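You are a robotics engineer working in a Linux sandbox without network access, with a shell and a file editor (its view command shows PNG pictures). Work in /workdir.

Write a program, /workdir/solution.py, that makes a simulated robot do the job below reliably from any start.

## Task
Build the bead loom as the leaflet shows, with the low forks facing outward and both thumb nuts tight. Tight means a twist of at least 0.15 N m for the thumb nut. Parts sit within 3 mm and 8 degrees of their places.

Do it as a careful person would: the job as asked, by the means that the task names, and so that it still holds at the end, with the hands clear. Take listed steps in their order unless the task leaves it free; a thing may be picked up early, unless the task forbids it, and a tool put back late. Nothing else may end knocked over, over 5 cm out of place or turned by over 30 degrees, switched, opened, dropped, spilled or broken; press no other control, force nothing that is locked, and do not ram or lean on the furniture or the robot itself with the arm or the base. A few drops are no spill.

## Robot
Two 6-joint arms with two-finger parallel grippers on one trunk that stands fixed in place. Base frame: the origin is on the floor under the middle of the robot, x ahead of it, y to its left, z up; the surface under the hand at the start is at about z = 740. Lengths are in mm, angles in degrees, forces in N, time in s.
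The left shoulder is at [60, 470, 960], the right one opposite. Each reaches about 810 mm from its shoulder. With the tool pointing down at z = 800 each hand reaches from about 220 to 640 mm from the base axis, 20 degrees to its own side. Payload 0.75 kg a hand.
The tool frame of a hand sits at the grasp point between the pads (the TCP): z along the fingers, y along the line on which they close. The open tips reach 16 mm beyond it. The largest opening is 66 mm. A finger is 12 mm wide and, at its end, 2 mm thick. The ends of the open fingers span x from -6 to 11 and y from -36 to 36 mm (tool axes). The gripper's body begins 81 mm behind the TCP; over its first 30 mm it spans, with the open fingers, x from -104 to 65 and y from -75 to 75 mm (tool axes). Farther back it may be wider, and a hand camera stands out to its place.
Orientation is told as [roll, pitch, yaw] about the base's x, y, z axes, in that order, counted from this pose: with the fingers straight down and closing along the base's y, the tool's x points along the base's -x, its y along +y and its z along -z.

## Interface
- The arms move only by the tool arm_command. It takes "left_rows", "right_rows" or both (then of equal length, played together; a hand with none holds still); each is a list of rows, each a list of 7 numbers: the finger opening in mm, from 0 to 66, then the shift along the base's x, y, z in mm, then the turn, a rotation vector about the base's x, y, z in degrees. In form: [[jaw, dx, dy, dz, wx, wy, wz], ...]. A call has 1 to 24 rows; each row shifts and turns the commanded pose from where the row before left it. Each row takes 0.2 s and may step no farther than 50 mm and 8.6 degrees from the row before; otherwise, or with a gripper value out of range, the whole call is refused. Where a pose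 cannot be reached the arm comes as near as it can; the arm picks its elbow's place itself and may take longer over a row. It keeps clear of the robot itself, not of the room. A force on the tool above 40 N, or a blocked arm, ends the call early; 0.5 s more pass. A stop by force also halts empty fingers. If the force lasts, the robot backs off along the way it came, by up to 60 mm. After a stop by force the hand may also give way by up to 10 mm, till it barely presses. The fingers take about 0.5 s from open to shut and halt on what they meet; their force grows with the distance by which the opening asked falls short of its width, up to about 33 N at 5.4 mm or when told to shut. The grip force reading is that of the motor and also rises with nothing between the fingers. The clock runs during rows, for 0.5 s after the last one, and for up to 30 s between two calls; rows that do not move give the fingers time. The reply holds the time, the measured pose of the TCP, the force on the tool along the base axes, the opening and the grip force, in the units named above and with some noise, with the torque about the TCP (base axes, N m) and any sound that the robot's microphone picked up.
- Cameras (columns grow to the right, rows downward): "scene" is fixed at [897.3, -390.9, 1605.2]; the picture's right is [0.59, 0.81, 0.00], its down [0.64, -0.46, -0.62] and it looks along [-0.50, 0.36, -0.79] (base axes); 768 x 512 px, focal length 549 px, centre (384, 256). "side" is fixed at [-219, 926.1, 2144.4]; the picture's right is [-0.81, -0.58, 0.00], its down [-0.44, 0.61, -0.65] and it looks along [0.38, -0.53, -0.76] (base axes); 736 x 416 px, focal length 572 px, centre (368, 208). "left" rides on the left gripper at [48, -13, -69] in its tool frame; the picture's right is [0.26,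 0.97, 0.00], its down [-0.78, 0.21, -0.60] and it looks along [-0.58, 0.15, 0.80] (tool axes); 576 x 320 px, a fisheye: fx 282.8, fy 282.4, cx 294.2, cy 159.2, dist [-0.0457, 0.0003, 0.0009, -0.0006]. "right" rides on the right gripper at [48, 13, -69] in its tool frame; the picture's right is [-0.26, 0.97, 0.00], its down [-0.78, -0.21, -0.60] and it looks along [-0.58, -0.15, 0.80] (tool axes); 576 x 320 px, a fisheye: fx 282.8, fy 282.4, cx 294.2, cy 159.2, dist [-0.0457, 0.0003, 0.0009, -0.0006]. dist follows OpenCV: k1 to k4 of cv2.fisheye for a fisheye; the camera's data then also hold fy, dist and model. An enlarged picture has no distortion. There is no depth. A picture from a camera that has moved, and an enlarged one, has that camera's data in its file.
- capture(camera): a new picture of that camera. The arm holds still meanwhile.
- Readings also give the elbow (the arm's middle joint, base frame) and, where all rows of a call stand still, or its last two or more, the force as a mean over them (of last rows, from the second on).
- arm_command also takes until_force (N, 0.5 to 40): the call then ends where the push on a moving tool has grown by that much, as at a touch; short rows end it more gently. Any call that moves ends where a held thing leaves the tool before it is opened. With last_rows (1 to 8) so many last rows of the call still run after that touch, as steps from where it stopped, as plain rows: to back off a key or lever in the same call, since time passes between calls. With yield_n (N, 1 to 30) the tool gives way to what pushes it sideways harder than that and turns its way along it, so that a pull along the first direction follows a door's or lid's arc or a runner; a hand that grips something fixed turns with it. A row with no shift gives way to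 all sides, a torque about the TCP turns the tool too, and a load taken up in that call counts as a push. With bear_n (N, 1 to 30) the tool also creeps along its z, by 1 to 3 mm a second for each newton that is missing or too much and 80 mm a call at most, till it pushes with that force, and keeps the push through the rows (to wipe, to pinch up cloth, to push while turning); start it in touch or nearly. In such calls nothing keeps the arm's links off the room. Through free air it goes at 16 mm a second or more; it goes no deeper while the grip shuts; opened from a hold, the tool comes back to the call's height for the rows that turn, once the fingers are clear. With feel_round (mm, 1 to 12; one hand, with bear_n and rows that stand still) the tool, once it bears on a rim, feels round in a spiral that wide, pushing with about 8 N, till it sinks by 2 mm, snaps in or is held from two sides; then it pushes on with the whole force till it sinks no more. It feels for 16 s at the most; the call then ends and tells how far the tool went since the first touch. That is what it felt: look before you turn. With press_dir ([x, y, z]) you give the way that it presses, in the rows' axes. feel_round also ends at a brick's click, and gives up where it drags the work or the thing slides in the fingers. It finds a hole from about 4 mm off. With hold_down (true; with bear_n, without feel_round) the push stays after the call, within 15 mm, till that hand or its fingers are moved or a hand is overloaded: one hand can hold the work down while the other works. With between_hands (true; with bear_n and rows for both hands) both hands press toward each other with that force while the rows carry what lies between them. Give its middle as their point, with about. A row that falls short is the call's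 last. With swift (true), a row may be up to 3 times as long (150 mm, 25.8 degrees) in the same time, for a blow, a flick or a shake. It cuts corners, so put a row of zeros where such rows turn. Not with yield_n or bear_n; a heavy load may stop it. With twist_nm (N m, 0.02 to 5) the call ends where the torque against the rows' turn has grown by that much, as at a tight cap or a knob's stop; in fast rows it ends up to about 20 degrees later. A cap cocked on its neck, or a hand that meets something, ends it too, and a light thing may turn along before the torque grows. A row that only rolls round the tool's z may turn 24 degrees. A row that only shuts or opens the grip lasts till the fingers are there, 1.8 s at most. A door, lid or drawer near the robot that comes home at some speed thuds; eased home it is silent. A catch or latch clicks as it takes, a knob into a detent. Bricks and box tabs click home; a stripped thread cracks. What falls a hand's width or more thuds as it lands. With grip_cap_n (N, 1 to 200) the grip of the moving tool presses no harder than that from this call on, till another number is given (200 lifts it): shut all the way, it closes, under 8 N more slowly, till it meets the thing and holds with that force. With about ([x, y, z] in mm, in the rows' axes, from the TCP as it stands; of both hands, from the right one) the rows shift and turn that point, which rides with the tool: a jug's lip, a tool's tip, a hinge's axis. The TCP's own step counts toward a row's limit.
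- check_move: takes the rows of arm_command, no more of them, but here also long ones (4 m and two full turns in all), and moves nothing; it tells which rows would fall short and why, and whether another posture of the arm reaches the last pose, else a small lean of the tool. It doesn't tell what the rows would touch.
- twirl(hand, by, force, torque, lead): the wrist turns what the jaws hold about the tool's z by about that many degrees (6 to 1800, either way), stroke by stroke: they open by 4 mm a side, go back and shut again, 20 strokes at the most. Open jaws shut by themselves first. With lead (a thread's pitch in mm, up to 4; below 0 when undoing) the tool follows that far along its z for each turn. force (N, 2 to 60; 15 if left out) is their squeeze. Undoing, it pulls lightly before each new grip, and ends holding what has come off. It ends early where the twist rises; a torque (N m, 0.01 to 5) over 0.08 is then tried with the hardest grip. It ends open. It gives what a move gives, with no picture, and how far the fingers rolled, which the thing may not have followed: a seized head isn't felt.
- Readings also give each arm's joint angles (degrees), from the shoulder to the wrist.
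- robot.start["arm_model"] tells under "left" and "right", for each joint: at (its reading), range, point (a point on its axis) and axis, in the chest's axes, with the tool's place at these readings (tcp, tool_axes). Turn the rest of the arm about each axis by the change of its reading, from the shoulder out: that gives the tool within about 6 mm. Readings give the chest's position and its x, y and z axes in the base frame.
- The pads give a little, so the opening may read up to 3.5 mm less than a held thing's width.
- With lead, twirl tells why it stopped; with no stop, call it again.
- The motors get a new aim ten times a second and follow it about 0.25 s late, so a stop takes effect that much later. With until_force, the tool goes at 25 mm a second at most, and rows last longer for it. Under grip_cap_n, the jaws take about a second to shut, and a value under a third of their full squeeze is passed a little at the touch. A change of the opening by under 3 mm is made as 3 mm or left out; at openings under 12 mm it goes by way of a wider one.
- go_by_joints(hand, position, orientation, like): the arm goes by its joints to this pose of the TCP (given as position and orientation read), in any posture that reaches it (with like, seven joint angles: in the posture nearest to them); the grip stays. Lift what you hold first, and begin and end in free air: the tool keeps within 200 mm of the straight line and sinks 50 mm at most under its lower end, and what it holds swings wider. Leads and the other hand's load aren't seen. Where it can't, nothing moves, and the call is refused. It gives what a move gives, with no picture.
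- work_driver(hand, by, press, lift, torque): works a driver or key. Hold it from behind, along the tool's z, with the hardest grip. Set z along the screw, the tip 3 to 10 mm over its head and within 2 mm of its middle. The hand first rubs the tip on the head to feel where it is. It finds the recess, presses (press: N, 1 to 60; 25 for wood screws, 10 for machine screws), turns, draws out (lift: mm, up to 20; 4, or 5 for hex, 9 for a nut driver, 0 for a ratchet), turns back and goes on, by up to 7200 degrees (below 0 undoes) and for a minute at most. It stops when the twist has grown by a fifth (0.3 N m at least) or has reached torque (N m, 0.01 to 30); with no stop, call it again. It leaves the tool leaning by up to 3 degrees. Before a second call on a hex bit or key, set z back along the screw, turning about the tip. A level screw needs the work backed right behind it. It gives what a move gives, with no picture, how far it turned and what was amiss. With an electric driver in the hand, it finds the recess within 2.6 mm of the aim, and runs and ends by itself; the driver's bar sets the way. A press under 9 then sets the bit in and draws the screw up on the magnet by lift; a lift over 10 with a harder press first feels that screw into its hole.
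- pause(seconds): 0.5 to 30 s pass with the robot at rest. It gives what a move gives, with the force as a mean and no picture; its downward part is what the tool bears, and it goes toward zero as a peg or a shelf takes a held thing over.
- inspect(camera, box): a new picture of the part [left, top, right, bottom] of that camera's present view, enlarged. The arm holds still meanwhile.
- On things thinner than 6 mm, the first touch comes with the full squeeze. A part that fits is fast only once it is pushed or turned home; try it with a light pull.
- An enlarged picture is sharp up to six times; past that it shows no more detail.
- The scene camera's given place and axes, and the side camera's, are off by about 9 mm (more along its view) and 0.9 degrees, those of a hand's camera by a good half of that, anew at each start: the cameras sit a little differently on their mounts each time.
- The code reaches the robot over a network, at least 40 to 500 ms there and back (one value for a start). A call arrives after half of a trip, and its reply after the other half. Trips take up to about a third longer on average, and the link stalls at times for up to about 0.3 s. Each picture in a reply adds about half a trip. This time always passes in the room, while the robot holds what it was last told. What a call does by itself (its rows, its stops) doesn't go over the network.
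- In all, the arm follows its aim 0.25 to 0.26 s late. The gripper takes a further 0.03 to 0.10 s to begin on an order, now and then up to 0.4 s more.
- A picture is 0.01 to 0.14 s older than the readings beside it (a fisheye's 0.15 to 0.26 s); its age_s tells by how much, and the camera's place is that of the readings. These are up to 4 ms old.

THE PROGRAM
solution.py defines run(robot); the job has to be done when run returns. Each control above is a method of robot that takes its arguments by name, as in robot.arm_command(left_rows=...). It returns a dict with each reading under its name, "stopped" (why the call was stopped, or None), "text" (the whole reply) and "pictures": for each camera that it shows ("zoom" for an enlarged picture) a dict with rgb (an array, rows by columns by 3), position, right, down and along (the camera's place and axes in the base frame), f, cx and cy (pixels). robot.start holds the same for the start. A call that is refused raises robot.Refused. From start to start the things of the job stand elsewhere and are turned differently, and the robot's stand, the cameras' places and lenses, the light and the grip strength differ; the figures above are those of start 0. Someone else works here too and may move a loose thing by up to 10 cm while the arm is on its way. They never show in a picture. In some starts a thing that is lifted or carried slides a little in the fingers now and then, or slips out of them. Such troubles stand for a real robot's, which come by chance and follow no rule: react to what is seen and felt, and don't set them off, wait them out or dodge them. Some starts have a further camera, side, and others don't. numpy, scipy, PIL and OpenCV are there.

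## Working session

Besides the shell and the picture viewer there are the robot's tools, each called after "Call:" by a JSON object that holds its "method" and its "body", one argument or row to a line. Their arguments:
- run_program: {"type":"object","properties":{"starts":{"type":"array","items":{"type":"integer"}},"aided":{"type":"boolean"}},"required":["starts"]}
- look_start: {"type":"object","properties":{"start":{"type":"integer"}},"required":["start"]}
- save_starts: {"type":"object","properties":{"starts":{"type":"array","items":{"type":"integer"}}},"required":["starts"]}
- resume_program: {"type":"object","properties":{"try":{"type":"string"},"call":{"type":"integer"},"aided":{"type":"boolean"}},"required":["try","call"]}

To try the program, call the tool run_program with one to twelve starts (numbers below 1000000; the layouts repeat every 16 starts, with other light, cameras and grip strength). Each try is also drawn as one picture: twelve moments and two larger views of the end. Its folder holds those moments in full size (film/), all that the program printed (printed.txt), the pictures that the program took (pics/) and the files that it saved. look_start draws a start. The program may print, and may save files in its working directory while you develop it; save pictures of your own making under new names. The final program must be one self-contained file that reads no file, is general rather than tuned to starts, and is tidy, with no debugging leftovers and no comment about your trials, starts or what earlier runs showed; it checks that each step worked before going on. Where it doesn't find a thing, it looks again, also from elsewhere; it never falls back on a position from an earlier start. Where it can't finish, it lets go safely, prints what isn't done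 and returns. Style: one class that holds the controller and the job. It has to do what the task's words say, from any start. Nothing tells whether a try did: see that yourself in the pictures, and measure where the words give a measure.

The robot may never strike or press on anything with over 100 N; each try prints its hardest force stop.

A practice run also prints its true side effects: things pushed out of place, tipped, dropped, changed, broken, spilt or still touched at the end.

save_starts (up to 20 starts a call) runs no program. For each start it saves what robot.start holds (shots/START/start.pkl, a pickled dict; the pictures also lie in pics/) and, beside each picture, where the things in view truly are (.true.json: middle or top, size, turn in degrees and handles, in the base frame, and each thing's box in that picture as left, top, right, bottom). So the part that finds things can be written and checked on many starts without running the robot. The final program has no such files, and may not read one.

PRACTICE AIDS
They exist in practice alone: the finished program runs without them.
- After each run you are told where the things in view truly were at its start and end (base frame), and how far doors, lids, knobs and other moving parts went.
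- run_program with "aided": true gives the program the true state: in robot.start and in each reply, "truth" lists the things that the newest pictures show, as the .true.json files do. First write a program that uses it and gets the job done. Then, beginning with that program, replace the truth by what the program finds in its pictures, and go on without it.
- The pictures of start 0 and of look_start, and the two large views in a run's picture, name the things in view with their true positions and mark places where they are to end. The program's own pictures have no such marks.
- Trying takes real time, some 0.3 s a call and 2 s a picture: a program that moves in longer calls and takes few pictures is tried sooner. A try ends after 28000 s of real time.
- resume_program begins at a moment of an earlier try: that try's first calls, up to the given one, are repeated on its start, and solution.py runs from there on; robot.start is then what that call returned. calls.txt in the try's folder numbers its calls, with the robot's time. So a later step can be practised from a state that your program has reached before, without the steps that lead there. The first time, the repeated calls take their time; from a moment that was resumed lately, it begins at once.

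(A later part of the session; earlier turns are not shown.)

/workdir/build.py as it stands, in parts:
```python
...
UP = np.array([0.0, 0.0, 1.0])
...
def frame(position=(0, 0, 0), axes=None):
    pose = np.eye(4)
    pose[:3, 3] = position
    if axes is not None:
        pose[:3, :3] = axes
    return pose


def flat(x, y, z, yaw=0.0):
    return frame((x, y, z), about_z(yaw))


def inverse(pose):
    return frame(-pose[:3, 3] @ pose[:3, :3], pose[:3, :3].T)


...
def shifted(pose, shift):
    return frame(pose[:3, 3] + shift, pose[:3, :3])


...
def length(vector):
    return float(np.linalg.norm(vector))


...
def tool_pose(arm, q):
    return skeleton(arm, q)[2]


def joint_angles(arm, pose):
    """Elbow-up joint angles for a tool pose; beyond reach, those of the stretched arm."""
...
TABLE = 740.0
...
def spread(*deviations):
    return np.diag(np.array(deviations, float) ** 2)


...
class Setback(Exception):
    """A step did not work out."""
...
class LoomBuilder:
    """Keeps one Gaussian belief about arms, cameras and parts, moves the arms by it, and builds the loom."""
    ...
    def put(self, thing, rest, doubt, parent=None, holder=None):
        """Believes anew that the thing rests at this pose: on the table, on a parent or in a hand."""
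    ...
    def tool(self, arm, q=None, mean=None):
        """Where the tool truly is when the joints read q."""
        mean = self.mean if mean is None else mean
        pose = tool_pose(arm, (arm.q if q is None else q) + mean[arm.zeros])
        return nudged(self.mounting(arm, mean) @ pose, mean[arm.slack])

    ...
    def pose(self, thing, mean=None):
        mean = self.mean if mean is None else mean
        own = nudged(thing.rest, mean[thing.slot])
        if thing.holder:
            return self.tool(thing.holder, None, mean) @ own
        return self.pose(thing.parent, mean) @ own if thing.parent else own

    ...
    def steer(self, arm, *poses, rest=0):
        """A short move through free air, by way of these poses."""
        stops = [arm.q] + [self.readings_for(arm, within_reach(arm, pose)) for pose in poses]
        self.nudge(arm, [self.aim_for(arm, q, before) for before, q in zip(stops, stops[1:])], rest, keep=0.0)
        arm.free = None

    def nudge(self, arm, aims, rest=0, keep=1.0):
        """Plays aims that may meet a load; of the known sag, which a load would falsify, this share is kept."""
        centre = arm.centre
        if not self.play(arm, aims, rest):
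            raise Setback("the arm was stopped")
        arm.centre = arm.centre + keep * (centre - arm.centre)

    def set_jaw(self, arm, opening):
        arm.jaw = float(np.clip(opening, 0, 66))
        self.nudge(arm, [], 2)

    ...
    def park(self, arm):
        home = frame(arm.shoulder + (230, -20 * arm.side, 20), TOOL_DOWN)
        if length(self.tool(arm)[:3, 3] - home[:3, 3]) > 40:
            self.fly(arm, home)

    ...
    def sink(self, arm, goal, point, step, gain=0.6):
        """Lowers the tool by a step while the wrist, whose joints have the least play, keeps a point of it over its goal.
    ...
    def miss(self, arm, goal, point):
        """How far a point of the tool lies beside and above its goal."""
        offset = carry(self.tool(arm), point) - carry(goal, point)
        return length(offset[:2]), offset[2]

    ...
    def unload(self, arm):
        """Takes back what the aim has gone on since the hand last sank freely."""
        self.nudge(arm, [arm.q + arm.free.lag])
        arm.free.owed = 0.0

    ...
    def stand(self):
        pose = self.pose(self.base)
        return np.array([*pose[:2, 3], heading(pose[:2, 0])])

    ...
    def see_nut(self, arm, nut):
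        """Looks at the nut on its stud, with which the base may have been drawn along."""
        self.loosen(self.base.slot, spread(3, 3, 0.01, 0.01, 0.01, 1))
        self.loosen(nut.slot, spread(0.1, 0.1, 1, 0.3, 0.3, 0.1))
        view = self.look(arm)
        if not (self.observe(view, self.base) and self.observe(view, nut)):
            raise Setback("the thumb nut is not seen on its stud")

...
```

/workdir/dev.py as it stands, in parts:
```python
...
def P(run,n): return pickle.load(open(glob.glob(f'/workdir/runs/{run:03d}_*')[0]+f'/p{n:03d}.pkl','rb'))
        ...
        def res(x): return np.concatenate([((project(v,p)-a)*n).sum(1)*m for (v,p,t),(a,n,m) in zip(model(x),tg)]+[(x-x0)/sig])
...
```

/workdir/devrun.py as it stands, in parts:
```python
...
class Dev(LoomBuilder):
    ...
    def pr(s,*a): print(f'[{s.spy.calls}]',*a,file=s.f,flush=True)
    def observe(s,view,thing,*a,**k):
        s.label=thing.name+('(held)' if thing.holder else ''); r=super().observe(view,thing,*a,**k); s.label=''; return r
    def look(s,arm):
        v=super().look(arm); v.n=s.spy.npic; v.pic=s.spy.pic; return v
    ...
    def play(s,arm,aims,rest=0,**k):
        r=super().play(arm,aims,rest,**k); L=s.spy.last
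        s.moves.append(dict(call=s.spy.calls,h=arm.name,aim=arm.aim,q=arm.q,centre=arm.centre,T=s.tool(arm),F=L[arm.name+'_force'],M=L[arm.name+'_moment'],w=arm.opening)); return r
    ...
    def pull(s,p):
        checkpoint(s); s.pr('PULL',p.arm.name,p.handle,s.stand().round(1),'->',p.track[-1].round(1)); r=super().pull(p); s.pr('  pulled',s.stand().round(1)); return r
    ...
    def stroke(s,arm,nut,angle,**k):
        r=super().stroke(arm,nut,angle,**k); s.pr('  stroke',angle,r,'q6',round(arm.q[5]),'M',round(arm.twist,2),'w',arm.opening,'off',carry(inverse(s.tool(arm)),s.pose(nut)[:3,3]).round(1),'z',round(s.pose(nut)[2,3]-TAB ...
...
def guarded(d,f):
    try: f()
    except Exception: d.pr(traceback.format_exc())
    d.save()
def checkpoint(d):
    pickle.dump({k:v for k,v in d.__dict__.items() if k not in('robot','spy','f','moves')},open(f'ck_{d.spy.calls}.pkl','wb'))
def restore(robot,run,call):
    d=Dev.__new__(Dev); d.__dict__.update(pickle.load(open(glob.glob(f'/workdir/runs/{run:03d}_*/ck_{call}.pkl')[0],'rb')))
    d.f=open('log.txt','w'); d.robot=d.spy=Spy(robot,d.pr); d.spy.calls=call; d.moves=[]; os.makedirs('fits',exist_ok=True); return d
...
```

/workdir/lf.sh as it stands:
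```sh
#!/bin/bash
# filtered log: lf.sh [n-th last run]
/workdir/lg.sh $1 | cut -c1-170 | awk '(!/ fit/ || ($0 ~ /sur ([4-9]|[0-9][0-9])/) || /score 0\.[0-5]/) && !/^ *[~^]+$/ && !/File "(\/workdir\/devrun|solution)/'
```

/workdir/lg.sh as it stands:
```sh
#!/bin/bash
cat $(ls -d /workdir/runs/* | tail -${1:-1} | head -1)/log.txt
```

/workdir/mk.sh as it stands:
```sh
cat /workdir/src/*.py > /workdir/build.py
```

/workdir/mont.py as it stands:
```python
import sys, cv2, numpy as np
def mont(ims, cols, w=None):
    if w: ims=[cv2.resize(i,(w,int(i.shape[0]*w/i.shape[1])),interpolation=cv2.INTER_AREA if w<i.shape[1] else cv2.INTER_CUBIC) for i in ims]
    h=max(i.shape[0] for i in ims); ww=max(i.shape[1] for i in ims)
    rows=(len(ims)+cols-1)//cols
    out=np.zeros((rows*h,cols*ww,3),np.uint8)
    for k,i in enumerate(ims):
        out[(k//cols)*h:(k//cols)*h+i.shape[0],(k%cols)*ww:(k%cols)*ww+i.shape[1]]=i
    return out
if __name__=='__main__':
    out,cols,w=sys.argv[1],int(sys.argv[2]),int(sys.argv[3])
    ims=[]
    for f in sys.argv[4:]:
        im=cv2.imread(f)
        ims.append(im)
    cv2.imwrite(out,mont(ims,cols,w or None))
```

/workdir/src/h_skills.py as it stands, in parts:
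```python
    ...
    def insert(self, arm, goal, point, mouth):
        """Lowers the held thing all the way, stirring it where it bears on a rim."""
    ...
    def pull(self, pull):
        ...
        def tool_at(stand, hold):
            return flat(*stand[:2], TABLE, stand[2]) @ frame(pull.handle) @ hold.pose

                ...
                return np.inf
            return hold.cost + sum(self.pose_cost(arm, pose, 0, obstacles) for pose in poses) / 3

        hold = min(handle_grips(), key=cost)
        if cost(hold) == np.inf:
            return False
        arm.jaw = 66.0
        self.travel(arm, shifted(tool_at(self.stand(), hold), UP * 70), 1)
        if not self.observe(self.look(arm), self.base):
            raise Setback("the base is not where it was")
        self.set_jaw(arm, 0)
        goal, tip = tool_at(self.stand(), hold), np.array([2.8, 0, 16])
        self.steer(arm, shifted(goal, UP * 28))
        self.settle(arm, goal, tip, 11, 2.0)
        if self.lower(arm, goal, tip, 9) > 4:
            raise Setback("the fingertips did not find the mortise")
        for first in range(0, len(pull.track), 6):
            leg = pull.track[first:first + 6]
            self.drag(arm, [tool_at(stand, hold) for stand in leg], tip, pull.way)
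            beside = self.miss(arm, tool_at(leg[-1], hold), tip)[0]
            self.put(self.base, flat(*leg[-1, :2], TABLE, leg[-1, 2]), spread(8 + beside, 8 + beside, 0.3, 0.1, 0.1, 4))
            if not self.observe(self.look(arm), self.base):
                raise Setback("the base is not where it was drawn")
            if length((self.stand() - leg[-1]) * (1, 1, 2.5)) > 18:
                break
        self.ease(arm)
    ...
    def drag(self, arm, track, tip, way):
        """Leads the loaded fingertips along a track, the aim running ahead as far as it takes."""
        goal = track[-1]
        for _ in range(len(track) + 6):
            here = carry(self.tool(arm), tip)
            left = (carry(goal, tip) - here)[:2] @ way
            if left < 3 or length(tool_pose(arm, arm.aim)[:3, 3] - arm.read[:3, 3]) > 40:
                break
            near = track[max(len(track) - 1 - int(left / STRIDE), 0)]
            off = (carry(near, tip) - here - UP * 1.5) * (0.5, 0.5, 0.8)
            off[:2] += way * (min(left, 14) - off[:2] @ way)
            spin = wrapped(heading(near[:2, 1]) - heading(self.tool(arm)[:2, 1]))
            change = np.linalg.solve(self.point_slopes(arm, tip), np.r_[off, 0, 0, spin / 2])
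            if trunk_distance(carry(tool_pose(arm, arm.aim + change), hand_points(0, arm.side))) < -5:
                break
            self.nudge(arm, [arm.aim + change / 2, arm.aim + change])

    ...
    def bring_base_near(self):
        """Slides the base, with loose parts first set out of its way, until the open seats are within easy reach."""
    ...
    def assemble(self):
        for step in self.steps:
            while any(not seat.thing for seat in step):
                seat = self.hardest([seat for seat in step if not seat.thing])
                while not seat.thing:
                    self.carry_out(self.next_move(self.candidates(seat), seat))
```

View /workdir/v/a.jpg

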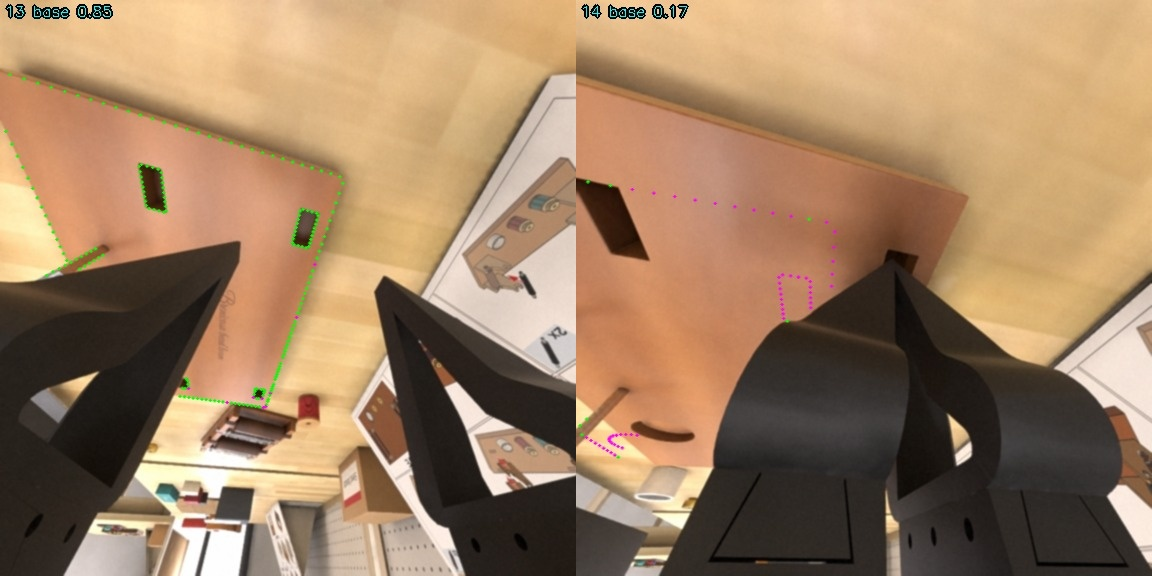

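View /workdir/runs/028_start9/film.png

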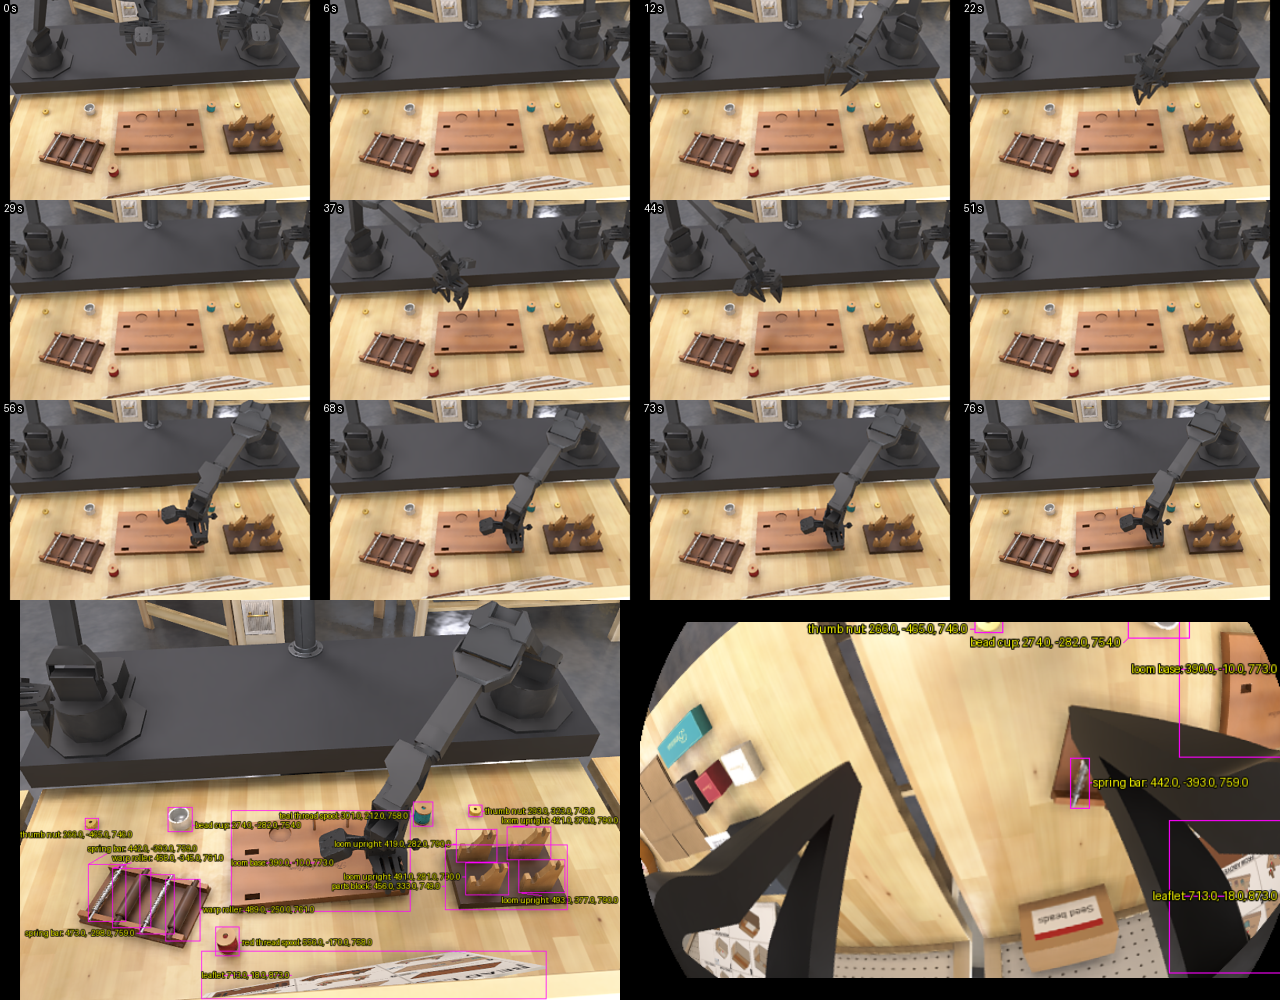

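```bash
cd /workdir && python3 - <<'E'
import re
p='src/h_skills.py'; s=open(p).read()
old=s[s.index("            leg = pull.track[first:first + 6]"):s.index("            if not self.observe(self.look(arm), self.base):\n                raise Setback(\"the base is not where it was drawn\")\n            if length")]
new='''            leg = [self.stand(), *pull.track[first:first + 6]]
            self.drag(arm, [tool_at(stand, hold) for stand in leg[1:]], tip, pull.way)
            x, y, yaw = min(leg, key=lambda stand: self.miss(arm, tool_at(stand, hold), tip)[0])
            self.put(self.base, flat(x, y, TABLE, yaw), spread(12, 12, 0.3, 0.1, 0.1, 4))
'''
s=s.replace(old,new)
s=s.replace("for _ in range(len(track) + 6):","for _ in range(len(track) + 8):").replace("arm.read[:3, 3]) > 40:","arm.read[:3, 3]) > 70:")
open(p,'w').write(s)
E
sh mk.sh; cat > res.sh <<'E'
#!/bin/bash
# res.sh run call 'job code'
cat > /workdir/solution.py <<F
import sys; sys.path.insert(0,'/workdir')
from devrun import *
def run(robot):
    d=restore(robot,$1,$2)
    def job():
        ${3:-d.bring_base_near(); d.assemble()}
        for a in d.arms: d.park(a)
    guarded(d,job)
F
cd /workdir; sh mk.sh; python3 -c "import solution" && echo ok
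E
chmod +x res.sh; ./res.sh 28 23
```

```text
ok
```

Call:
{"method": "resume_program", "body": {
  "try": "028_start9",
  "call": 23,
  "aided": true
}}

```text
start 9: the program ran to its end; ended at 721 s after 377 calls; force stops 0; side effects: w loom nut is still touched; picture: runs/029_start9/film.png
truly, at the start (base frame, mm): loom base middle [401.0, -8.0, 773.0], turned -92.0 degrees; loom upright middle [493.0, 377.0, 790.0], turned -91.0 degrees; loom upright middle [421.0, 378.0, 790.0], turned -91.0 degrees; loom upright middle [491.0, 281.0, 790.0], turned -91.0 degrees; loom upright middle [419.0, 282.0, 790.0], turned -91.0 degrees; warp roller middle [489.0, -250.0, 761.0], turned -108.0 degrees; spring bar middle [473.0, -298.0, 759.0], turned -108.0 degrees; warp roller middle [458.0, -345.0, 761.0], turned -108.0 degrees; spring bar middle [442.0, -393.0, 759.0], turned -108.0 degrees; teal thread spool middle [301.0, 212.0, 758.0], turned 159.0 degrees; red thread spool middle [556.0, -170.0, 758.0], turned -88.0 degrees; bead cup middle [274.0, -282.0, 754.0], turned -170.0 degrees; thumb nut middle [293.0, 323.0, 746.0], turned 46.0 degrees; thumb nut middle [266.0, -465.0, 746.0], turned -118.0 degrees; parts block middle [456.0, 333.0, 749.0], turned -91.0 degrees; bar cradle middle [465.0, -322.0, 751.0], turned -108.0 degrees
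truly, at the end (base frame, mm): loom base middle [348.0, -27.0, 773.0], turned -84.0 degrees; loom upright middle [493.0, 377.0, 790.0], turned -91.0 degrees; loom upright middle [421.0, 378.0, 790.0], turned -91.0 degrees; loom upright middle [491.0, 281.0, 790.0], turned -91.0 degrees; loom upright middle [419.0, 282.0, 790.0], turned -91.0 degrees; warp roller middle [489.0, -250.0, 761.0], turned -108.0 degrees; spring bar middle [473.0, -298.0, 759.0], turned -108.0 degrees; warp roller middle [458.0, -345.0, 761.0], turned -108.0 degrees; spring bar middle [442.0, -393.0, 759.0], turned -108.0 degrees; teal thread spool middle [279.0, 34.0, 778.0], turned 132.0 degrees; red thread spool middle [287.0, -31.0, 778.0], turned -54.0 degrees; bead cup middle [274.0, -282.0, 754.0], turned -170.0 degrees; thumb nut middle [279.0, 34.0, 802.0], turned 125.0 degrees; thumb nut middle [286.0, -32.0, 802.0], turned 72.0 degrees; parts block middle [456.0, 333.0, 749.0], turned -91.0 degrees; bar cradle middle [465.0, -322.0, 751.0], turned -108.0 degrees
```

```bash
cd /workdir; ./lf.sh | grep -v "stroke 270" | head -120
```

```text
[23] PULL left [-122.   80.   18.] [401.1  -8.4 -92.1] -> [353.4 -38.7 -82.9]
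[34]   settle 11 [1.93 8.  ] rot [ 0.9 -0.2 -0. ] 5 calls
[39]   lower [ 0.89 -1.62] F [-0.8  1.3  1.9] 5 calls
[54]   pulled [358.6 -37.1 -82.1]
[54] MOVE red spool [ 556. -170.  740.] right lean -9 w 33 cost 0.2 to seat [ -2. -62.  20.]
[68]   settle 0 [ 0.71 -3.52] rot [ 0.5 -0.9 -0.6] 9 calls
[81]   settle 49.0 [ 0.51 47.44] rot [-0.2 -0.  -0.2] 4 calls
[92]   lower [ 0.61 -0.11] F [-1.  -1.3  8.1] 11 calls
[98]   misfit red spool [1.  1.3]
[98] MOVE teal spool [301. 212. 740.] left lean 0 w 33 cost 0.0 to seat [-68. -62.  20.]
[112]   settle 0 [ 0.58 -2.  ] rot [-1.4  0.3  3.4] 9 calls
[129]   settle 49.0 [ 0.52 45.98] rot [-0.1  1.1  1.5] 8 calls
[140]   lower [ 1.42 -0.95] F [-0.3  0.1  5.5] 11 calls
[146]   misfit teal spool [0.9 1.7]
[146] MOVE thumb nut [293. 323. 740.] left lean 0 w 24 cost 0.6 to seat [-68. -62.  56.]
[155]   settle 0 [ 0.81 -0.56] rot [-0.1 -0.7  0.2] 5 calls
[167]   settle 7.3 [0.61 7.86] rot [0.2 0.3 0.2] 3 calls
[171]   lower [ 0.25 -0.68] F [-0.2 -0.6  6. ] 4 calls
[172]   stroke 90.0 True q6 41 M 0.21 w 22.4 off [ 2.7  0.2 17.5] z 61.7
[173]   stroke 90.0 True q6 -48 M 0.19 w 22.4 off [ 2.9  0.  17.1] z 61.7
[174]   stroke 90.0 True q6 -138 M 0.24 w 22.4 off [ 2.7 -0.5 16.5] z 61.7
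[234]   !! arm_command stopped in row 4 (left hand): the torque grew by the amount asked; the commanded pose is now the measured one ['stopped in row 4 (left hand): the t
[236]   stroke 4 True q6 106 M 0.33 w 22.7 off [ 1.4 -0.3 17.5] z 55.0
[237]   stroke 4 True q6 102 M 0.32 w 23.0 off [ 1.  -0.3 17.3] z 55.0
[242]   misfit thumb nut [0.7 2.1]
[242] MOVE thumb nut [ 266. -465.  740.] right lean 0 w 24 cost 1.1 to seat [ -2. -62.  56.]
[252]   settle 0 [1.15 0.7 ] rot [ 0.5  0.2 -0.9] 4 calls
[267]   settle 7.3 [0.26 6.01] rot [-0.5 -0.6 -0.4] 5 calls
[272]   lower [ 0.36 -0.06] F [-1.4 -3.9  7.1] 5 calls
[273]   stroke 90.0 True q6 -47 M 0.12 w 22.4 off [ 1.4  0.1 20.1] z 61.8
[274]   stroke 90.0 True q6 42 M 0.13 w 22.7 off [ 2.2  0.3 19.3] z 61.8
[275]   stroke 90.0 True q6 132 M 0.13 w 22.4 off [ 1.9 -0.3 18.5] z 61.8
[333]   !! arm_command stopped in row 3 (right hand): the torque grew by the amount asked; the commanded pose is now the measured one ['stopped in row 3 (right hand): the
[335]   stroke 4 True q6 -115 M 0.26 w 22.7 off [ 2.9 -0.1 20.2] z 55.5
[336]   stroke 4 True q6 -111 M 0.25 w 23.0 off [ 3.1 -0.1 20.4] z 55.5
[337]   stroke 4 True q6 -107 M 0.26 w 23.2 off [ 3.  -0.2 20.8] z 55.5
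[338]   stroke 4 True q6 -103 M 0.26 w 23.2 off [ 2.9 -0.2 20.9] z 55.5
[339]   stroke 4 True q6 -99 M 0.17 w 23.2 off [ 2.8 -0.1 21.5] z 55.5
[345]   stroke 4 True q6 -131 M 0.19 w 23.2 off [ 2.3 -0.6 19.6] z 55.6
[346]   stroke 4 True q6 -127 M 0.17 w 23.2 off [ 2.6 -0.6 19.5] z 55.6
[347]   stroke 4 True q6 -124 M 0.14 w 23.0 off [ 3.  -0.6 19.6] z 55.6
[352]   stroke 4 True q6 -131 M 0.3 w 23.2 off [ 1.9 -0.4 19.6] z 55.5
[353]   stroke 4 True q6 -127 M 0.17 w 23.2 off [ 2.3 -0.5 19.6] z 55.5
[358]   stroke 4 True q6 -131 M 0.21 w 23.2 off [ 3.7 -0.5 19. ] z 55.5
[359]   stroke 4 True q6 -128 M 0.22 w 23.2 off [ 2.9 -0.7 19. ] z 55.5
[360]   stroke 4 True q6 -123 M 0.16 w 23.0 off [ 3.2 -0.7 19. ] z 55.5
[365]   stroke 4 True q6 -132 M 0.28 w 23.2 off [ 2.8 -0.5 18.9] z 55.5
[366]   stroke 4 True q6 -127 M 0.19 w 23.2 off [ 3.  -0.4 18.9] z 55.5
[372]   stroke 4 True q6 -132 M 0.27 w 23.2 off [ 2.6 -0.5 18.6] z 55.6
[373]   stroke 4 True q6 -128 M 0.23 w 23.2 off [ 1.5 -0.7 18.6] z 55.6
[374]   stroke 4 True q6 -123 M 0.09 w 23.2 off [ 2.1 -0.6 18.7] z 55.6
[379]   stroke 4 True q6 -132 M 0.19 w 23.2 off [ 1.1 -0.3 19.1] z 55.5
[380]   stroke 4 True q6 -127 M 0.16 w 23.2 off [ 1.8 -0.4 19.4] z 55.5
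[381]   stroke 4 True q6 -123 M 0.18 w 23.2 off [ 1.5 -0.4 19.4] z 55.5
[382]   stroke 4 True q6 -119 M 0.16 w 22.7 off [ 0.9 -0.5 19.1] z 55.5
[383]   stroke 4 True q6 -115 M 0.18 w 22.7 off [ 0.3 -0.5 19.2] z 55.5
[389]   stroke 4 True q6 -131 M 0.18 w 23.2 off [ 3.4 -0.1 17.8] z 55.7
[390]   stroke 4 True q6 -127 M 0.18 w 23.2 off [ 4.3 -0.3 18. ] z 55.7
[391]   stroke 4 True q6 -123 M 0.18 w 23.2 off [ 3.9 -0.3 18. ] z 55.7
[392]   stroke 4 True q6 -119 M 0.11 w 23.0 off [ 4.7 -0.4 18.1] z 55.7
[398]   stroke 4 True q6 -131 M 0.23 w 23.2 off [ 2.7 -0.4 18.9] z 55.5
[399]   stroke 4 True q6 -128 M 0.25 w 23.2 off [ 2.6 -0.4 18.9] z 55.5
[400]   stroke 4 True q6 -124 M 0.18 w 23.2 off [ 2.2 -0.4 19. ] z 55.5
[400] Traceback (most recent call last):
    try: f()
    d.bring_base_near(); d.assemble()
  File "/workdir/build.py", line 1616, in assemble
    self.carry_out(self.next_move(self.candidates(seat), seat))
    checkpoint(s); s.pr('MOVE',m.thing.name,s.pose(m.thing)[:3,3].round(),m.arm.name,'lean',m.grip.lean,'w',m.grip.width,'cost',round(m.cost,1),'to','seat' if m.seat else
                                                                                                                                                                          
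  File "/workdir/build.py", line 1404, in carry_out
    self.screw_on(arm, seat)
  File "/workdir/build.py", line 1496, in screw_on
    self.run_down(arm, nut)
  File "/workdir/build.py", line 1513, in run_down
    raise Setback("the thumb nut does not get tight")
dev.Setback: the thumb nut does not get tight

[400] left zeros [-2.52 -0.24  0.15  7.75 -1.3   0.73] mount [-4.03  4.63 -0.4  -0.33  0.02  0.22] eye [ 2.54 -4.43  4.56  0.39 -0.08  0.13]
[400] right zeros [ 0.23 -0.04  0.23 -0.85 -0.86  2.55] mount [-1.76  0.95 -1.47  0.22  0.05  0.02] eye [-7.44  1.59  5.41  0.21  0.57  0.21]
[400] base [348.1 -27.7 740. ] [ -0.   -0.  -83.9]
[400] parts block [456.1 333.5 740. ] [  0.   0. -91.]
[400] bar cradle [ 465.5 -321.5  740. ] [   0.    0. -108.]
[400] teal spool [278.8  32.7 760.6] [ -0.4  -1.8 -68.9]
[400] red spool [286.5 -31.6 760.6] [ 0.2 -1.3 66.1]
[400] thumb nut [279.2  32.7 795.5] [ 1.6 -1.3 66.1]
[400] thumb nut [286.8 -32.4 795.5] [  -1.     0.7 -158.9]
[400] bead cup [ 274. -282.  740.] [   0.    0. -170.]
[400] upright [491.2 284.9 758. ] [  0.   0. -91.]
[400] upright [419.2 286.1 758. ] [  0.   0. -91.]
[400] upright [492.9 380.9 758. ] [  0.   0. -91.]
[400] upright [420.9 382.1 758. ] [  0.   0. -91.]
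[400] warp roller [ 488.7 -250.2  761. ] [   0.    0. -108.]
[400] warp roller [ 457.8 -345.3  761. ] [   0.    0. -108.]
[400] spring bar [ 473.2 -297.7  759. ] [   0.    0. -108.]
[400] spring bar [ 442.3 -392.8  759. ] [   0.    0. -108.]
```

```bash
cd /workdir && ./lg.sh | grep "stroke 270" | cut -c1-150; python3 - <<'E'
import pickle,numpy as np
np.set_printoptions(precision=2,suppress=True,linewidth=190)
L=pickle.load(open('/workdir/runs/029_start9/log.pkl','rb'))
for m in L['moves']:
    if 215<m['call']<242 or 312<m['call']<376: print(m['call'],m['h'],'q6',round(m['q'][5],1),'lag6',round((m['aim']-m['q'])[5],2),'tw',round(-m['T'][:3,2]@m['M'],3),'F',m['F'],'w',m['w'],m['T'][:3,3])
E
grep -n "grip_force" runs/029_start9/calls.txt | head -3; head -c 600 runs/029_start9/calls.txt
```

```text
[182]   stroke 270.0 True q6 -134 M 0.17 w 22.4 off [ 5.7  2.7 13.2] z 60.0
[188]   stroke 270.0 True q6 -135 M 0.15 w 22.4 off [ 1.4  0.1 13.2] z 59.2
[195]   stroke 270.0 True q6 -135 M 0.09 w 22.4 off [ 3.   1.8 12.9] z 58.6
[204]   stroke 270.0 True q6 -136 M 0.13 w 22.4 off [ 7.6  3.5 17.4] z 57.7
[212]   stroke 270.0 True q6 -135 M 0.12 w 22.4 off [ 3.   2.1 17.7] z 57.2
[219]   stroke 270.0 True q6 -135 M 0.13 w 22.4 off [ 1.7  2.5 18.4] z 56.2
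[227]   stroke 270.0 True q6 -135 M 0.19 w 22.4 off [ 2.4  3.4 19.3] z 55.4
[235]   stroke 270.0 False q6 109 M -0.02 w 22.4 off [ 1.9 -0.3 17.6] z 55.0
[281]   stroke 270.0 True q6 134 M 0.1 w 22.4 off [ 4.6  1.3 13.6] z 60.7
[287]   stroke 270.0 True q6 135 M 0.11 w 22.4 off [ 1.8  0.6 13.4] z 59.8
[293]   stroke 270.0 True q6 135 M 0.14 w 22.4 off [ 3.   1.  12.5] z 59.1
[304]   stroke 270.0 True q6 135 M 0.16 w 22.4 off [ 2.7 -0.1 15.9] z 58.3
[310]   stroke 270.0 True q6 134 M 0.17 w 22.4 off [ 2.8  0.8 13.2] z 57.9
[318]   stroke 270.0 True q6 134 M 0.16 w 22.4 off [ 4.8  1.1 17.9] z 57.2
[325]   stroke 270.0 True q6 134 M 0.21 w 22.4 off [ 2.7  1.3 19.5] z 56.3
[334]   stroke 270.0 False q6 -118 M 0.0 w 22.7 off [ 2.8 -0.1 19.9] z 55.5
216 left q6 134.4 lag6 0.23 tw 0.08 F [1.7, -5.6, -1.8] w 42.4 [284.61  34.8  815.1 ]
217 left q6 134.1 lag6 0.53 tw 0.074 F [-1.3, -0.1, 0.1] w 22.4 [284.54  34.76 815.16]
219 left q6 -134.9 lag6 -0.14 tw 0.123 F [1.3, -2.5, 0.7] w 22.4 [283.45  35.65 814.67]
220 left q6 -135.2 lag6 0.18 tw 0.099 F [2.1, -3.8, -1.0] w 41.6 [284.44  34.11 814.56]
221 left q6 133.7 lag6 0.86 tw -0.041 F [0.8, -1.9, -0.9] w 41.6 [284.99  35.12 814.7 ]
223 left q6 134.4 lag6 0.15 tw 0.042 F [0.2, -4.5, -1.3] w 41.6 [285.44  36.08 815.25]
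224 left q6 134.1 lag6 0.49 tw 0.062 F [-1.1, 1.1, -1.1] w 41.6 [285.65  37.32 815.33]
225 left q6 134.1 lag6 0.49 tw 0.038 F [0.5, -2.3, -0.5] w 22.4 [285.65  37.42 815.43]
227 left q6 -135.3 lag6 0.25 tw 0.208 F [1.7, -6.9, 1.8] w 22.4 [283.94  38.62 814.89]
228 left q6 -135.4 lag6 0.38 tw 0.108 F [2.5, -5.4, -2.7] w 41.6 [284.49  37.18 814.74]
229 left q6 133.6 lag6 1.04 tw -0.061 F [-1.7, 2.9, -2.2] w 41.6 [284.84  37.52 815.45]
231 left q6 133.7 lag6 0.89 tw -0.081 F [-1.9, 3.8, 1.4] w 41.6 [286.78  37.48 815.39]
232 left q6 133.8 lag6 0.92 tw 0.12 F [-3.1, 6.2, 1.7] w 41.6 [286.28  39.86 812.64]
233 left q6 133.7 lag6 0.95 tw 0.051 F [-1.6, 1.8, 3.5] w 22.4 [286.48  39.96 812.64]
235 left q6 108.9 lag6 0.33 tw 0.003 F [2.3, -6.2, 5.2] w 22.4 [287.06  39.09 812.67]
236 left q6 106.2 lag6 -0.97 tw 0.346 F [1.1, -3.8, 2.9] w 22.7 [286.8   38.72 812.58]
237 left q6 102.0 lag6 -0.73 tw 0.339 F [1.6, -6.2, 2.4] w 23.0 [286.51  38.45 812.37]
238 left q6 101.5 lag6 -0.28 tw 0.054 F [-0.2, -0.5, 0.1] w 41.9 [287.21  38.7  812.12]
239 left q6 101.4 lag6 -0.15 tw 0.053 F [2.1, -5.6, -3.5] w 41.9 [288.1   37.5  815.82]
240 left q6 101.2 lag6 -0.07 tw 0.083 F [-0.8, 1.3, -4.1] w 41.9 [284.89  41.26 860.13]
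241 left q6 101.2 lag6 -0.04 tw -0.015 F [1.3, -3.8, -2.9] w 65.9 [285.21  40.48 862.13]
314 right q6 -134.5 lag6 -0.24 tw -0.039 F [1.8, 3.8, -3.3] w 42.4 [284.54 -30.71 813.5 ]
315 right q6 -134.7 lag6 -0.02 tw -0.038 F [0.9, 3.6, -2.3] w 42.4 [284.73 -29.42 815.21]
316 right q6 -134.8 lag6 0.05 tw -0.042 F [3.4, 7.4, 0.0] w 22.7 [285.03 -29.93 815.31]
318 right q6 134.3 lag6 0.63 tw 0.159 F [0.9, 2.5, 1.6] w 22.4 [288.68 -33.25 815.36]
319 right q6 134.4 lag6 0.53 tw 0.012 F [1.4, 2.0, 1.0] w 42.4 [288.47 -32.96 815.36]
320 right q6 -134.3 lag6 -0.34 tw -0.076 F [4.6, 7.6, -1.8] w 42.4 [289.33 -29.52 815.82]
322 right q6 -134.3 lag6 -0.29 tw -0.1 F [2.0, 2.1, -1.2] w 42.4 [285.87 -30.66 815.69]
323 right q6 -134.5 lag6 -0.1 tw 0.009 F [2.0, 3.2, 0.0] w 22.7 [285.87 -30.86 815.79]
325 right q6 134.1 lag6 0.89 tw 0.204 F [0.3, 2.0, 0.7] w 22.4 [287.3  -32.78 815.95]
326 right q6 134.7 lag6 0.32 tw 0.094 F [-0.3, -0.8, -0.9] w 42.4 [287.29 -31.87 815.97]
327 right q6 -134.6 lag6 -0.04 tw -0.084 F [0.5, -0.1, -2.3] w 42.4 [286.29 -31.47 815.97]
329 right q6 -134.6 lag6 0.05 tw -0.079 F [0.1, 1.3, 0.0] w 42.4 [286.19 -30.27 816.05]
330 right q6 -134.9 lag6 0.36 tw -0.101 F [1.8, 3.1, 0.0] w 42.4 [284.8  -30.48 815.54]
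331 right q6 -134.3 lag6 -0.25 tw -0.087 F [0.5, 0.9, 1.0] w 42.4 [284.21 -32.59 815.21]
332 right q6 -134.4 lag6 -0.16 tw -0.122 F [-0.2, -0.3, 2.1] w 22.7 [284.21 -32.48 815.11]
334 right q6 -118.5 lag6 0.06 tw -0.0 F [-2.2, -3.6, -2.6] w 22.7 [283.81 -31.88 815.32]
335 right q6 -115.1 lag6 0.69 tw 0.256 F [-4.1, -9.3, -2.7] w 22.7 [283.71 -31.68 815.62]
336 right q6 -111.1 lag6 0.66 tw 0.249 F [-4.6, -10.0, -3.3] w 23.0 [283.51 -31.48 815.82]
337 right q6 -107.4 lag6 1.03 tw 0.252 F [-5.2, -10.8, -2.5] w 23.2 [283.62 -31.28 816.21]
338 right q6 -103.0 lag6 0.63 tw 0.254 F [-1.6, -3.4, -1.5] w 23.2 [283.82 -31.08 816.21]
339 right q6 -99.0 lag6 0.66 tw 0.168 F [-4.3, -8.7, -4.9] w 23.2 [283.92 -30.78 816.82]
340 right q6 -99.0 lag6 0.64 tw -0.05 F [0.7, 2.1, 0.1] w 42.1 [283.82 -30.69 816.71]
341 right q6 -134.6 lag6 -0.48 tw -0.072 F [2.1, 6.2, -0.9] w 42.1 [285.3  -29.87 816.44]
343 right q6 -135.0 lag6 -0.09 tw -0.052 F [0.0, -1.0, 0.0] w 42.1 [284.51 -31.37 815.08]
344 right q6 -135.0 lag6 -0.08 tw 0.016 F [-3.6, -6.7, -1.1] w 23.2 [284.42 -32.67 815.17]
345 right q6 -131.5 lag6 0.45 tw 0.187 F [-3.8, -6.3, -0.3] w 23.2 [284.92 -32.37 815.17]
346 right q6 -127.3 lag6 0.29 tw 0.168 F [-1.9, -5.3, 1.3] w 23.2 [284.52 -32.27 815.07]
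347 right q6 -123.5 lag6 0.52 tw 0.14 F [-2.1, -3.8, 2.1] w 23.0 [284.13 -32.18 815.16]
348 right q6 -123.6 lag6 0.53 tw -0.021 F [1.3, 2.9, 0.5] w 42.1 [283.93 -31.88 815.36]
349 right q6 -134.7 lag6 -0.3 tw -0.123 F [-1.3, 0.5, 0.5] w 42.1 [284.52 -31.87 815.17]
351 right q6 -134.9 lag6 -0.18 tw 0.028 F [-0.9, -1.9, 0.8] w 23.2 [284.53 -32.38 815.1 ]
352 right q6 -131.5 lag6 0.45 tw 0.293 F [-3.3, -7.6, -0.6] w 23.2 [285.03 -32.07 815.1 ]
353 right q6 -127.3 lag6 0.3 tw 0.167 F [-2.6, -6.3, 0.8] w 23.2 [284.63 -32.07 815.1 ]
354 right q6 -127.3 lag6 0.32 tw 0.002 F [1.5, 2.9, -0.1] w 42.1 [284.43 -31.77 815.1 ]
355 right q6 -134.9 lag6 -0.11 tw -0.092 F [2.0, 3.6, 0.1] w 42.1 [284.72 -31.67 814.21]
357 right q6 -135.0 lag6 -0.03 tw -0.018 F [-2.7, -4.8, 0.4] w 23.2 [284.54 -32.18 814.33]
358 right q6 -131.3 lag6 0.32 tw 0.206 F [-0.4, -1.9, 0.3] w 23.2 [283.64 -32.38 814.53]
359 right q6 -127.7 lag6 0.7 tw 0.22 F [1.0, 1.2, 1.5] w 23.2 [284.33 -32.17 814.54]
360 right q6 -123.1 lag6 0.15 tw 0.152 F [-0.1, -1.4, -0.6] w 23.0 [283.93 -32.07 814.54]
361 right q6 -123.1 lag6 0.11 tw 0.087 F [-2.1, -4.1, 0.4] w 42.1 [283.54 -32.78 814.32]
362 right q6 -134.7 lag6 -0.34 tw -0.131 F [1.8, 3.0, 0.3] w 42.1 [284.13 -32.07 814.14]
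364 right q6 -134.7 lag6 -0.34 tw -0.0 F [3.3, 7.3, 1.7] w 23.2 [283.84 -32.58 814.37]
365 right q6 -131.5 lag6 0.51 tw 0.279 F [-3.6, -7.7, 0.5] w 23.2 [284.24 -32.37 814.37]
366 right q6 -127.2 lag6 0.23 tw 0.19 F [1.6, 3.3, 2.4] w 23.2 [283.94 -32.17 814.37]
367 right q6 -127.2 lag6 0.15 tw -0.079 F [0.3, 1.9, -0.5] w 42.1 [283.73 -31.77 814.17]
368 right q6 -134.6 lag6 -0.44 tw -0.112 F [-1.8, -3.8, 0.3] w 42.1 [283.34 -32.88 814.36]
370 right q6 -134.7 lag6 -0.3 tw -0.031 F [1.3, 1.7, 0.1] w 42.1 [283.84 -32.57 814.27]
371 right q6 -134.8 lag6 -0.25 tw -0.051 F [0.3, 1.4, 0.7] w 23.2 [283.74 -32.47 814.26]
372 right q6 -131.8 lag6 0.75 tw 0.267 F [0.9, 2.3, 1.2] w 23.2 [284.23 -32.17 814.17]
373 right q6 -127.6 lag6 0.64 tw 0.229 F [1.4, 1.0, 1.1] w 23.2 [285.23 -32.06 814.18]
374 right q6 -123.4 lag6 0.4 tw 0.091 F [-0.3, 1.5, 1.3] w 23.2 [284.53 -31.87 814.28]
375 right q6 -123.3 lag6 0.26 tw 0.057 F [-3.1, -7.9, 1.4] w 42.1 [284.04 -32.58 814.76]
1 2.3 s arm_command
2 6.2 s arm_command
3 6.5 s inspect
4 7.1 s inspect
5 10.6 s arm_command
6 11.8 s arm_command
7 12.1 s inspect
8 15.4 s arm_command
9 16.6 s arm_command
10 16.9 s inspect
11 22.4 s arm_command
12 23.6 s arm_command
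13 24.0 s inspect
14 28.8 s arm_command
15 32.1 s arm_command
16 33.3 s arm_command
17 33.6 s inspect
18 37.1 s arm_command
19 38.3 s arm_command
20 38.7 s inspect
21 44.2 s arm_command
22 45.4 s arm_command
23 45.8 s inspect
24 51.3 s arm_command
25 55.2 s arm_command
26 56.4 s arm_command
27 56.7 s inspect
28 58.8 s arm_command
29 60.0 s arm_command
30 61.0 s a
```

```bash
cd /workdir && cat > x_nut.py <<'E'
from devrun import *
import dev
class Stop(Exception): pass
def yaw(d,nut):
    d.spy.inspect(camera='right',box=[200,100,400,300]); P=d.pose(nut)[:3,3]
    t=[t for t in d.spy.truth if 'nut' in t['name'] and length(np.array(t['centre'][:2])-P[:2])<15]
    return (t[0]['yaw'],t[0]['centre']) if t else None
def place(d,arm,nut,above,xoff):
    d.set_jaw(arm,42)
    back=np.r_[arm.aim[:5],-60*arm.side]; d.nudge(arm,[back],1); fr=-arm.twist
    d.see_nut(arm,nut)
    point,foot=np.array([xoff,0,16]),d.pose(nut)[:3,3]
    goal=frame(foot,d.tool(arm)[:3,:3])@frame(-point); arm.free=None
    d.steer(arm,shifted(goal,UP*(above+6)))
    for k in range(14):
        b,a=d.miss(arm,goal,point)
        if a<above+.6 and b<.9: break
        if d.sink(arm,goal,point,1.5*(a>=above+.6)): d.unload(arm); break
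    d.set_jaw(arm,0); arm.width=arm.opening
    d.pr('placed',np.round(d.miss(arm,goal,point),1),'friction',round(fr,3),'grip',d.spy.last[arm.name+'_grip_force'])
def trial(d,arm,nut,above,xoff,step=4):
    dev.NUT_OFFSET=xoff
    place(d,arm,nut,above,xoff)
    d.stroke(arm,nut,-1e-3,rest=1) if 0 else None
    start=tool_pose(arm,arm.aim); axis=frame((xoff,0,0)); c=arm.centre
    d.play(arm,[joint_angles(arm,start@axis@flat(0,0,0,t)@inverse(axis)) for t in np.arange(-7,-57,-7)]); arm.centre=c
    d.pr('TRIAL',above,xoff,step,'loosened',yaw(d,nut))
    tw=[]
    for k in range(int(110/step)):
        LoomBuilder.stroke(d,arm,nut,step,rest=3); tw.append(arm.twist)
        d.pr('   q6',round(arm.q[5],1),'lag',round((arm.aim-arm.q)[5],2),'tw',round(arm.twist,3),'w',arm.opening,'g',d.spy.last[arm.name+'_grip_force'],yaw(d,nut) if arm.twist>.17 or k%5==0 else '')
        if max(tw)>.2 and tw[-1]<max(tw)-.07: break
    d.set_jaw(arm,42); d.pr('RESULT',above,xoff,step,round(max(tw),3),yaw(d,nut))
E
cat > solution.py <<'E'
import sys; sys.path.insert(0,'/workdir')
from x_nut import *
def run(robot):
    d=restore(robot,29,242)
    def tighten(arm,nut,friction):
        checkpoint(d)
        for a,x in ((4,2.5),(1,2.5),(1,0.5),(2.5,4.5)): trial(d,arm,nut,a,x)
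        raise Stop()
    Dev.tighten=lambda s,*a: tighten(*a)
    guarded(d,d.assemble)
E
python3 -c "import solution"
```

```text
(no output)
```

Call:
{"method": "resume_program", "body": {
  "try": "029_start9",
  "call": 242,
  "aided": true
}}

```text
start 9: the program ran to its end; ended at 814 s after 242 calls; force stops 0; side effects: none; picture: runs/030_start9/film.png
truly, at the start (base frame, mm): loom base middle [401.0, -8.0, 773.0], turned -92.0 degrees; loom upright middle [493.0, 377.0, 790.0], turned -91.0 degrees; loom upright middle [421.0, 378.0, 790.0], turned -91.0 degrees; loom upright middle [491.0, 281.0, 790.0], turned -91.0 degrees; loom upright middle [419.0, 282.0, 790.0], turned -91.0 degrees; warp roller middle [489.0, -250.0, 761.0], turned -108.0 degrees; spring bar middle [473.0, -298.0, 759.0], turned -108.0 degrees; warp roller middle [458.0, -345.0, 761.0], turned -108.0 degrees; spring bar middle [442.0, -393.0, 759.0], turned -108.0 degrees; teal thread spool middle [301.0, 212.0, 758.0], turned 159.0 degrees; red thread spool middle [556.0, -170.0, 758.0], turned -88.0 degrees; bead cup middle [274.0, -282.0, 754.0], turned -170.0 degrees; thumb nut middle [293.0, 323.0, 746.0], turned 46.0 degrees; thumb nut middle [266.0, -465.0, 746.0], turned -118.0 degrees; parts block middle [456.0, 333.0, 749.0], turned -91.0 degrees; bar cradle middle [465.0, -322.0, 751.0], turned -108.0 degrees
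truly, at the end (base frame, mm): loom base middle [345.0, -27.0, 773.0], turned -83.0 degrees; loom upright middle [493.0, 377.0, 790.0], turned -91.0 degrees; loom upright middle [421.0, 378.0, 790.0], turned -91.0 degrees; loom upright middle [491.0, 281.0, 790.0], turned -91.0 degrees; loom upright middle [419.0, 282.0, 790.0], turned -91.0 degrees; warp roller middle [489.0, -250.0, 761.0], turned -108.0 degrees; spring bar middle [473.0, -298.0, 759.0], turned -108.0 degrees; warp roller middle [458.0, -345.0, 761.0], turned -108.0 degrees; spring bar middle [442.0, -393.0, 759.0], turned -108.0 degrees; teal thread spool middle [275.0, 33.0, 778.0], turned 133.0 degrees; red thread spool middle [284.0, -32.0, 778.0], turned -54.0 degrees; bead cup middle [274.0, -282.0, 754.0], turned -170.0 degrees; thumb nut middle [276.0, 33.0, 802.0], turned 126.0 degrees; thumb nut middle [284.0, -33.0, 802.0], turned 53.0 degrees; parts block middle [456.0, 333.0, 749.0], turned -91.0 degrees; bar cradle middle [465.0, -322.0, 751.0], turned -108.0 degrees
```

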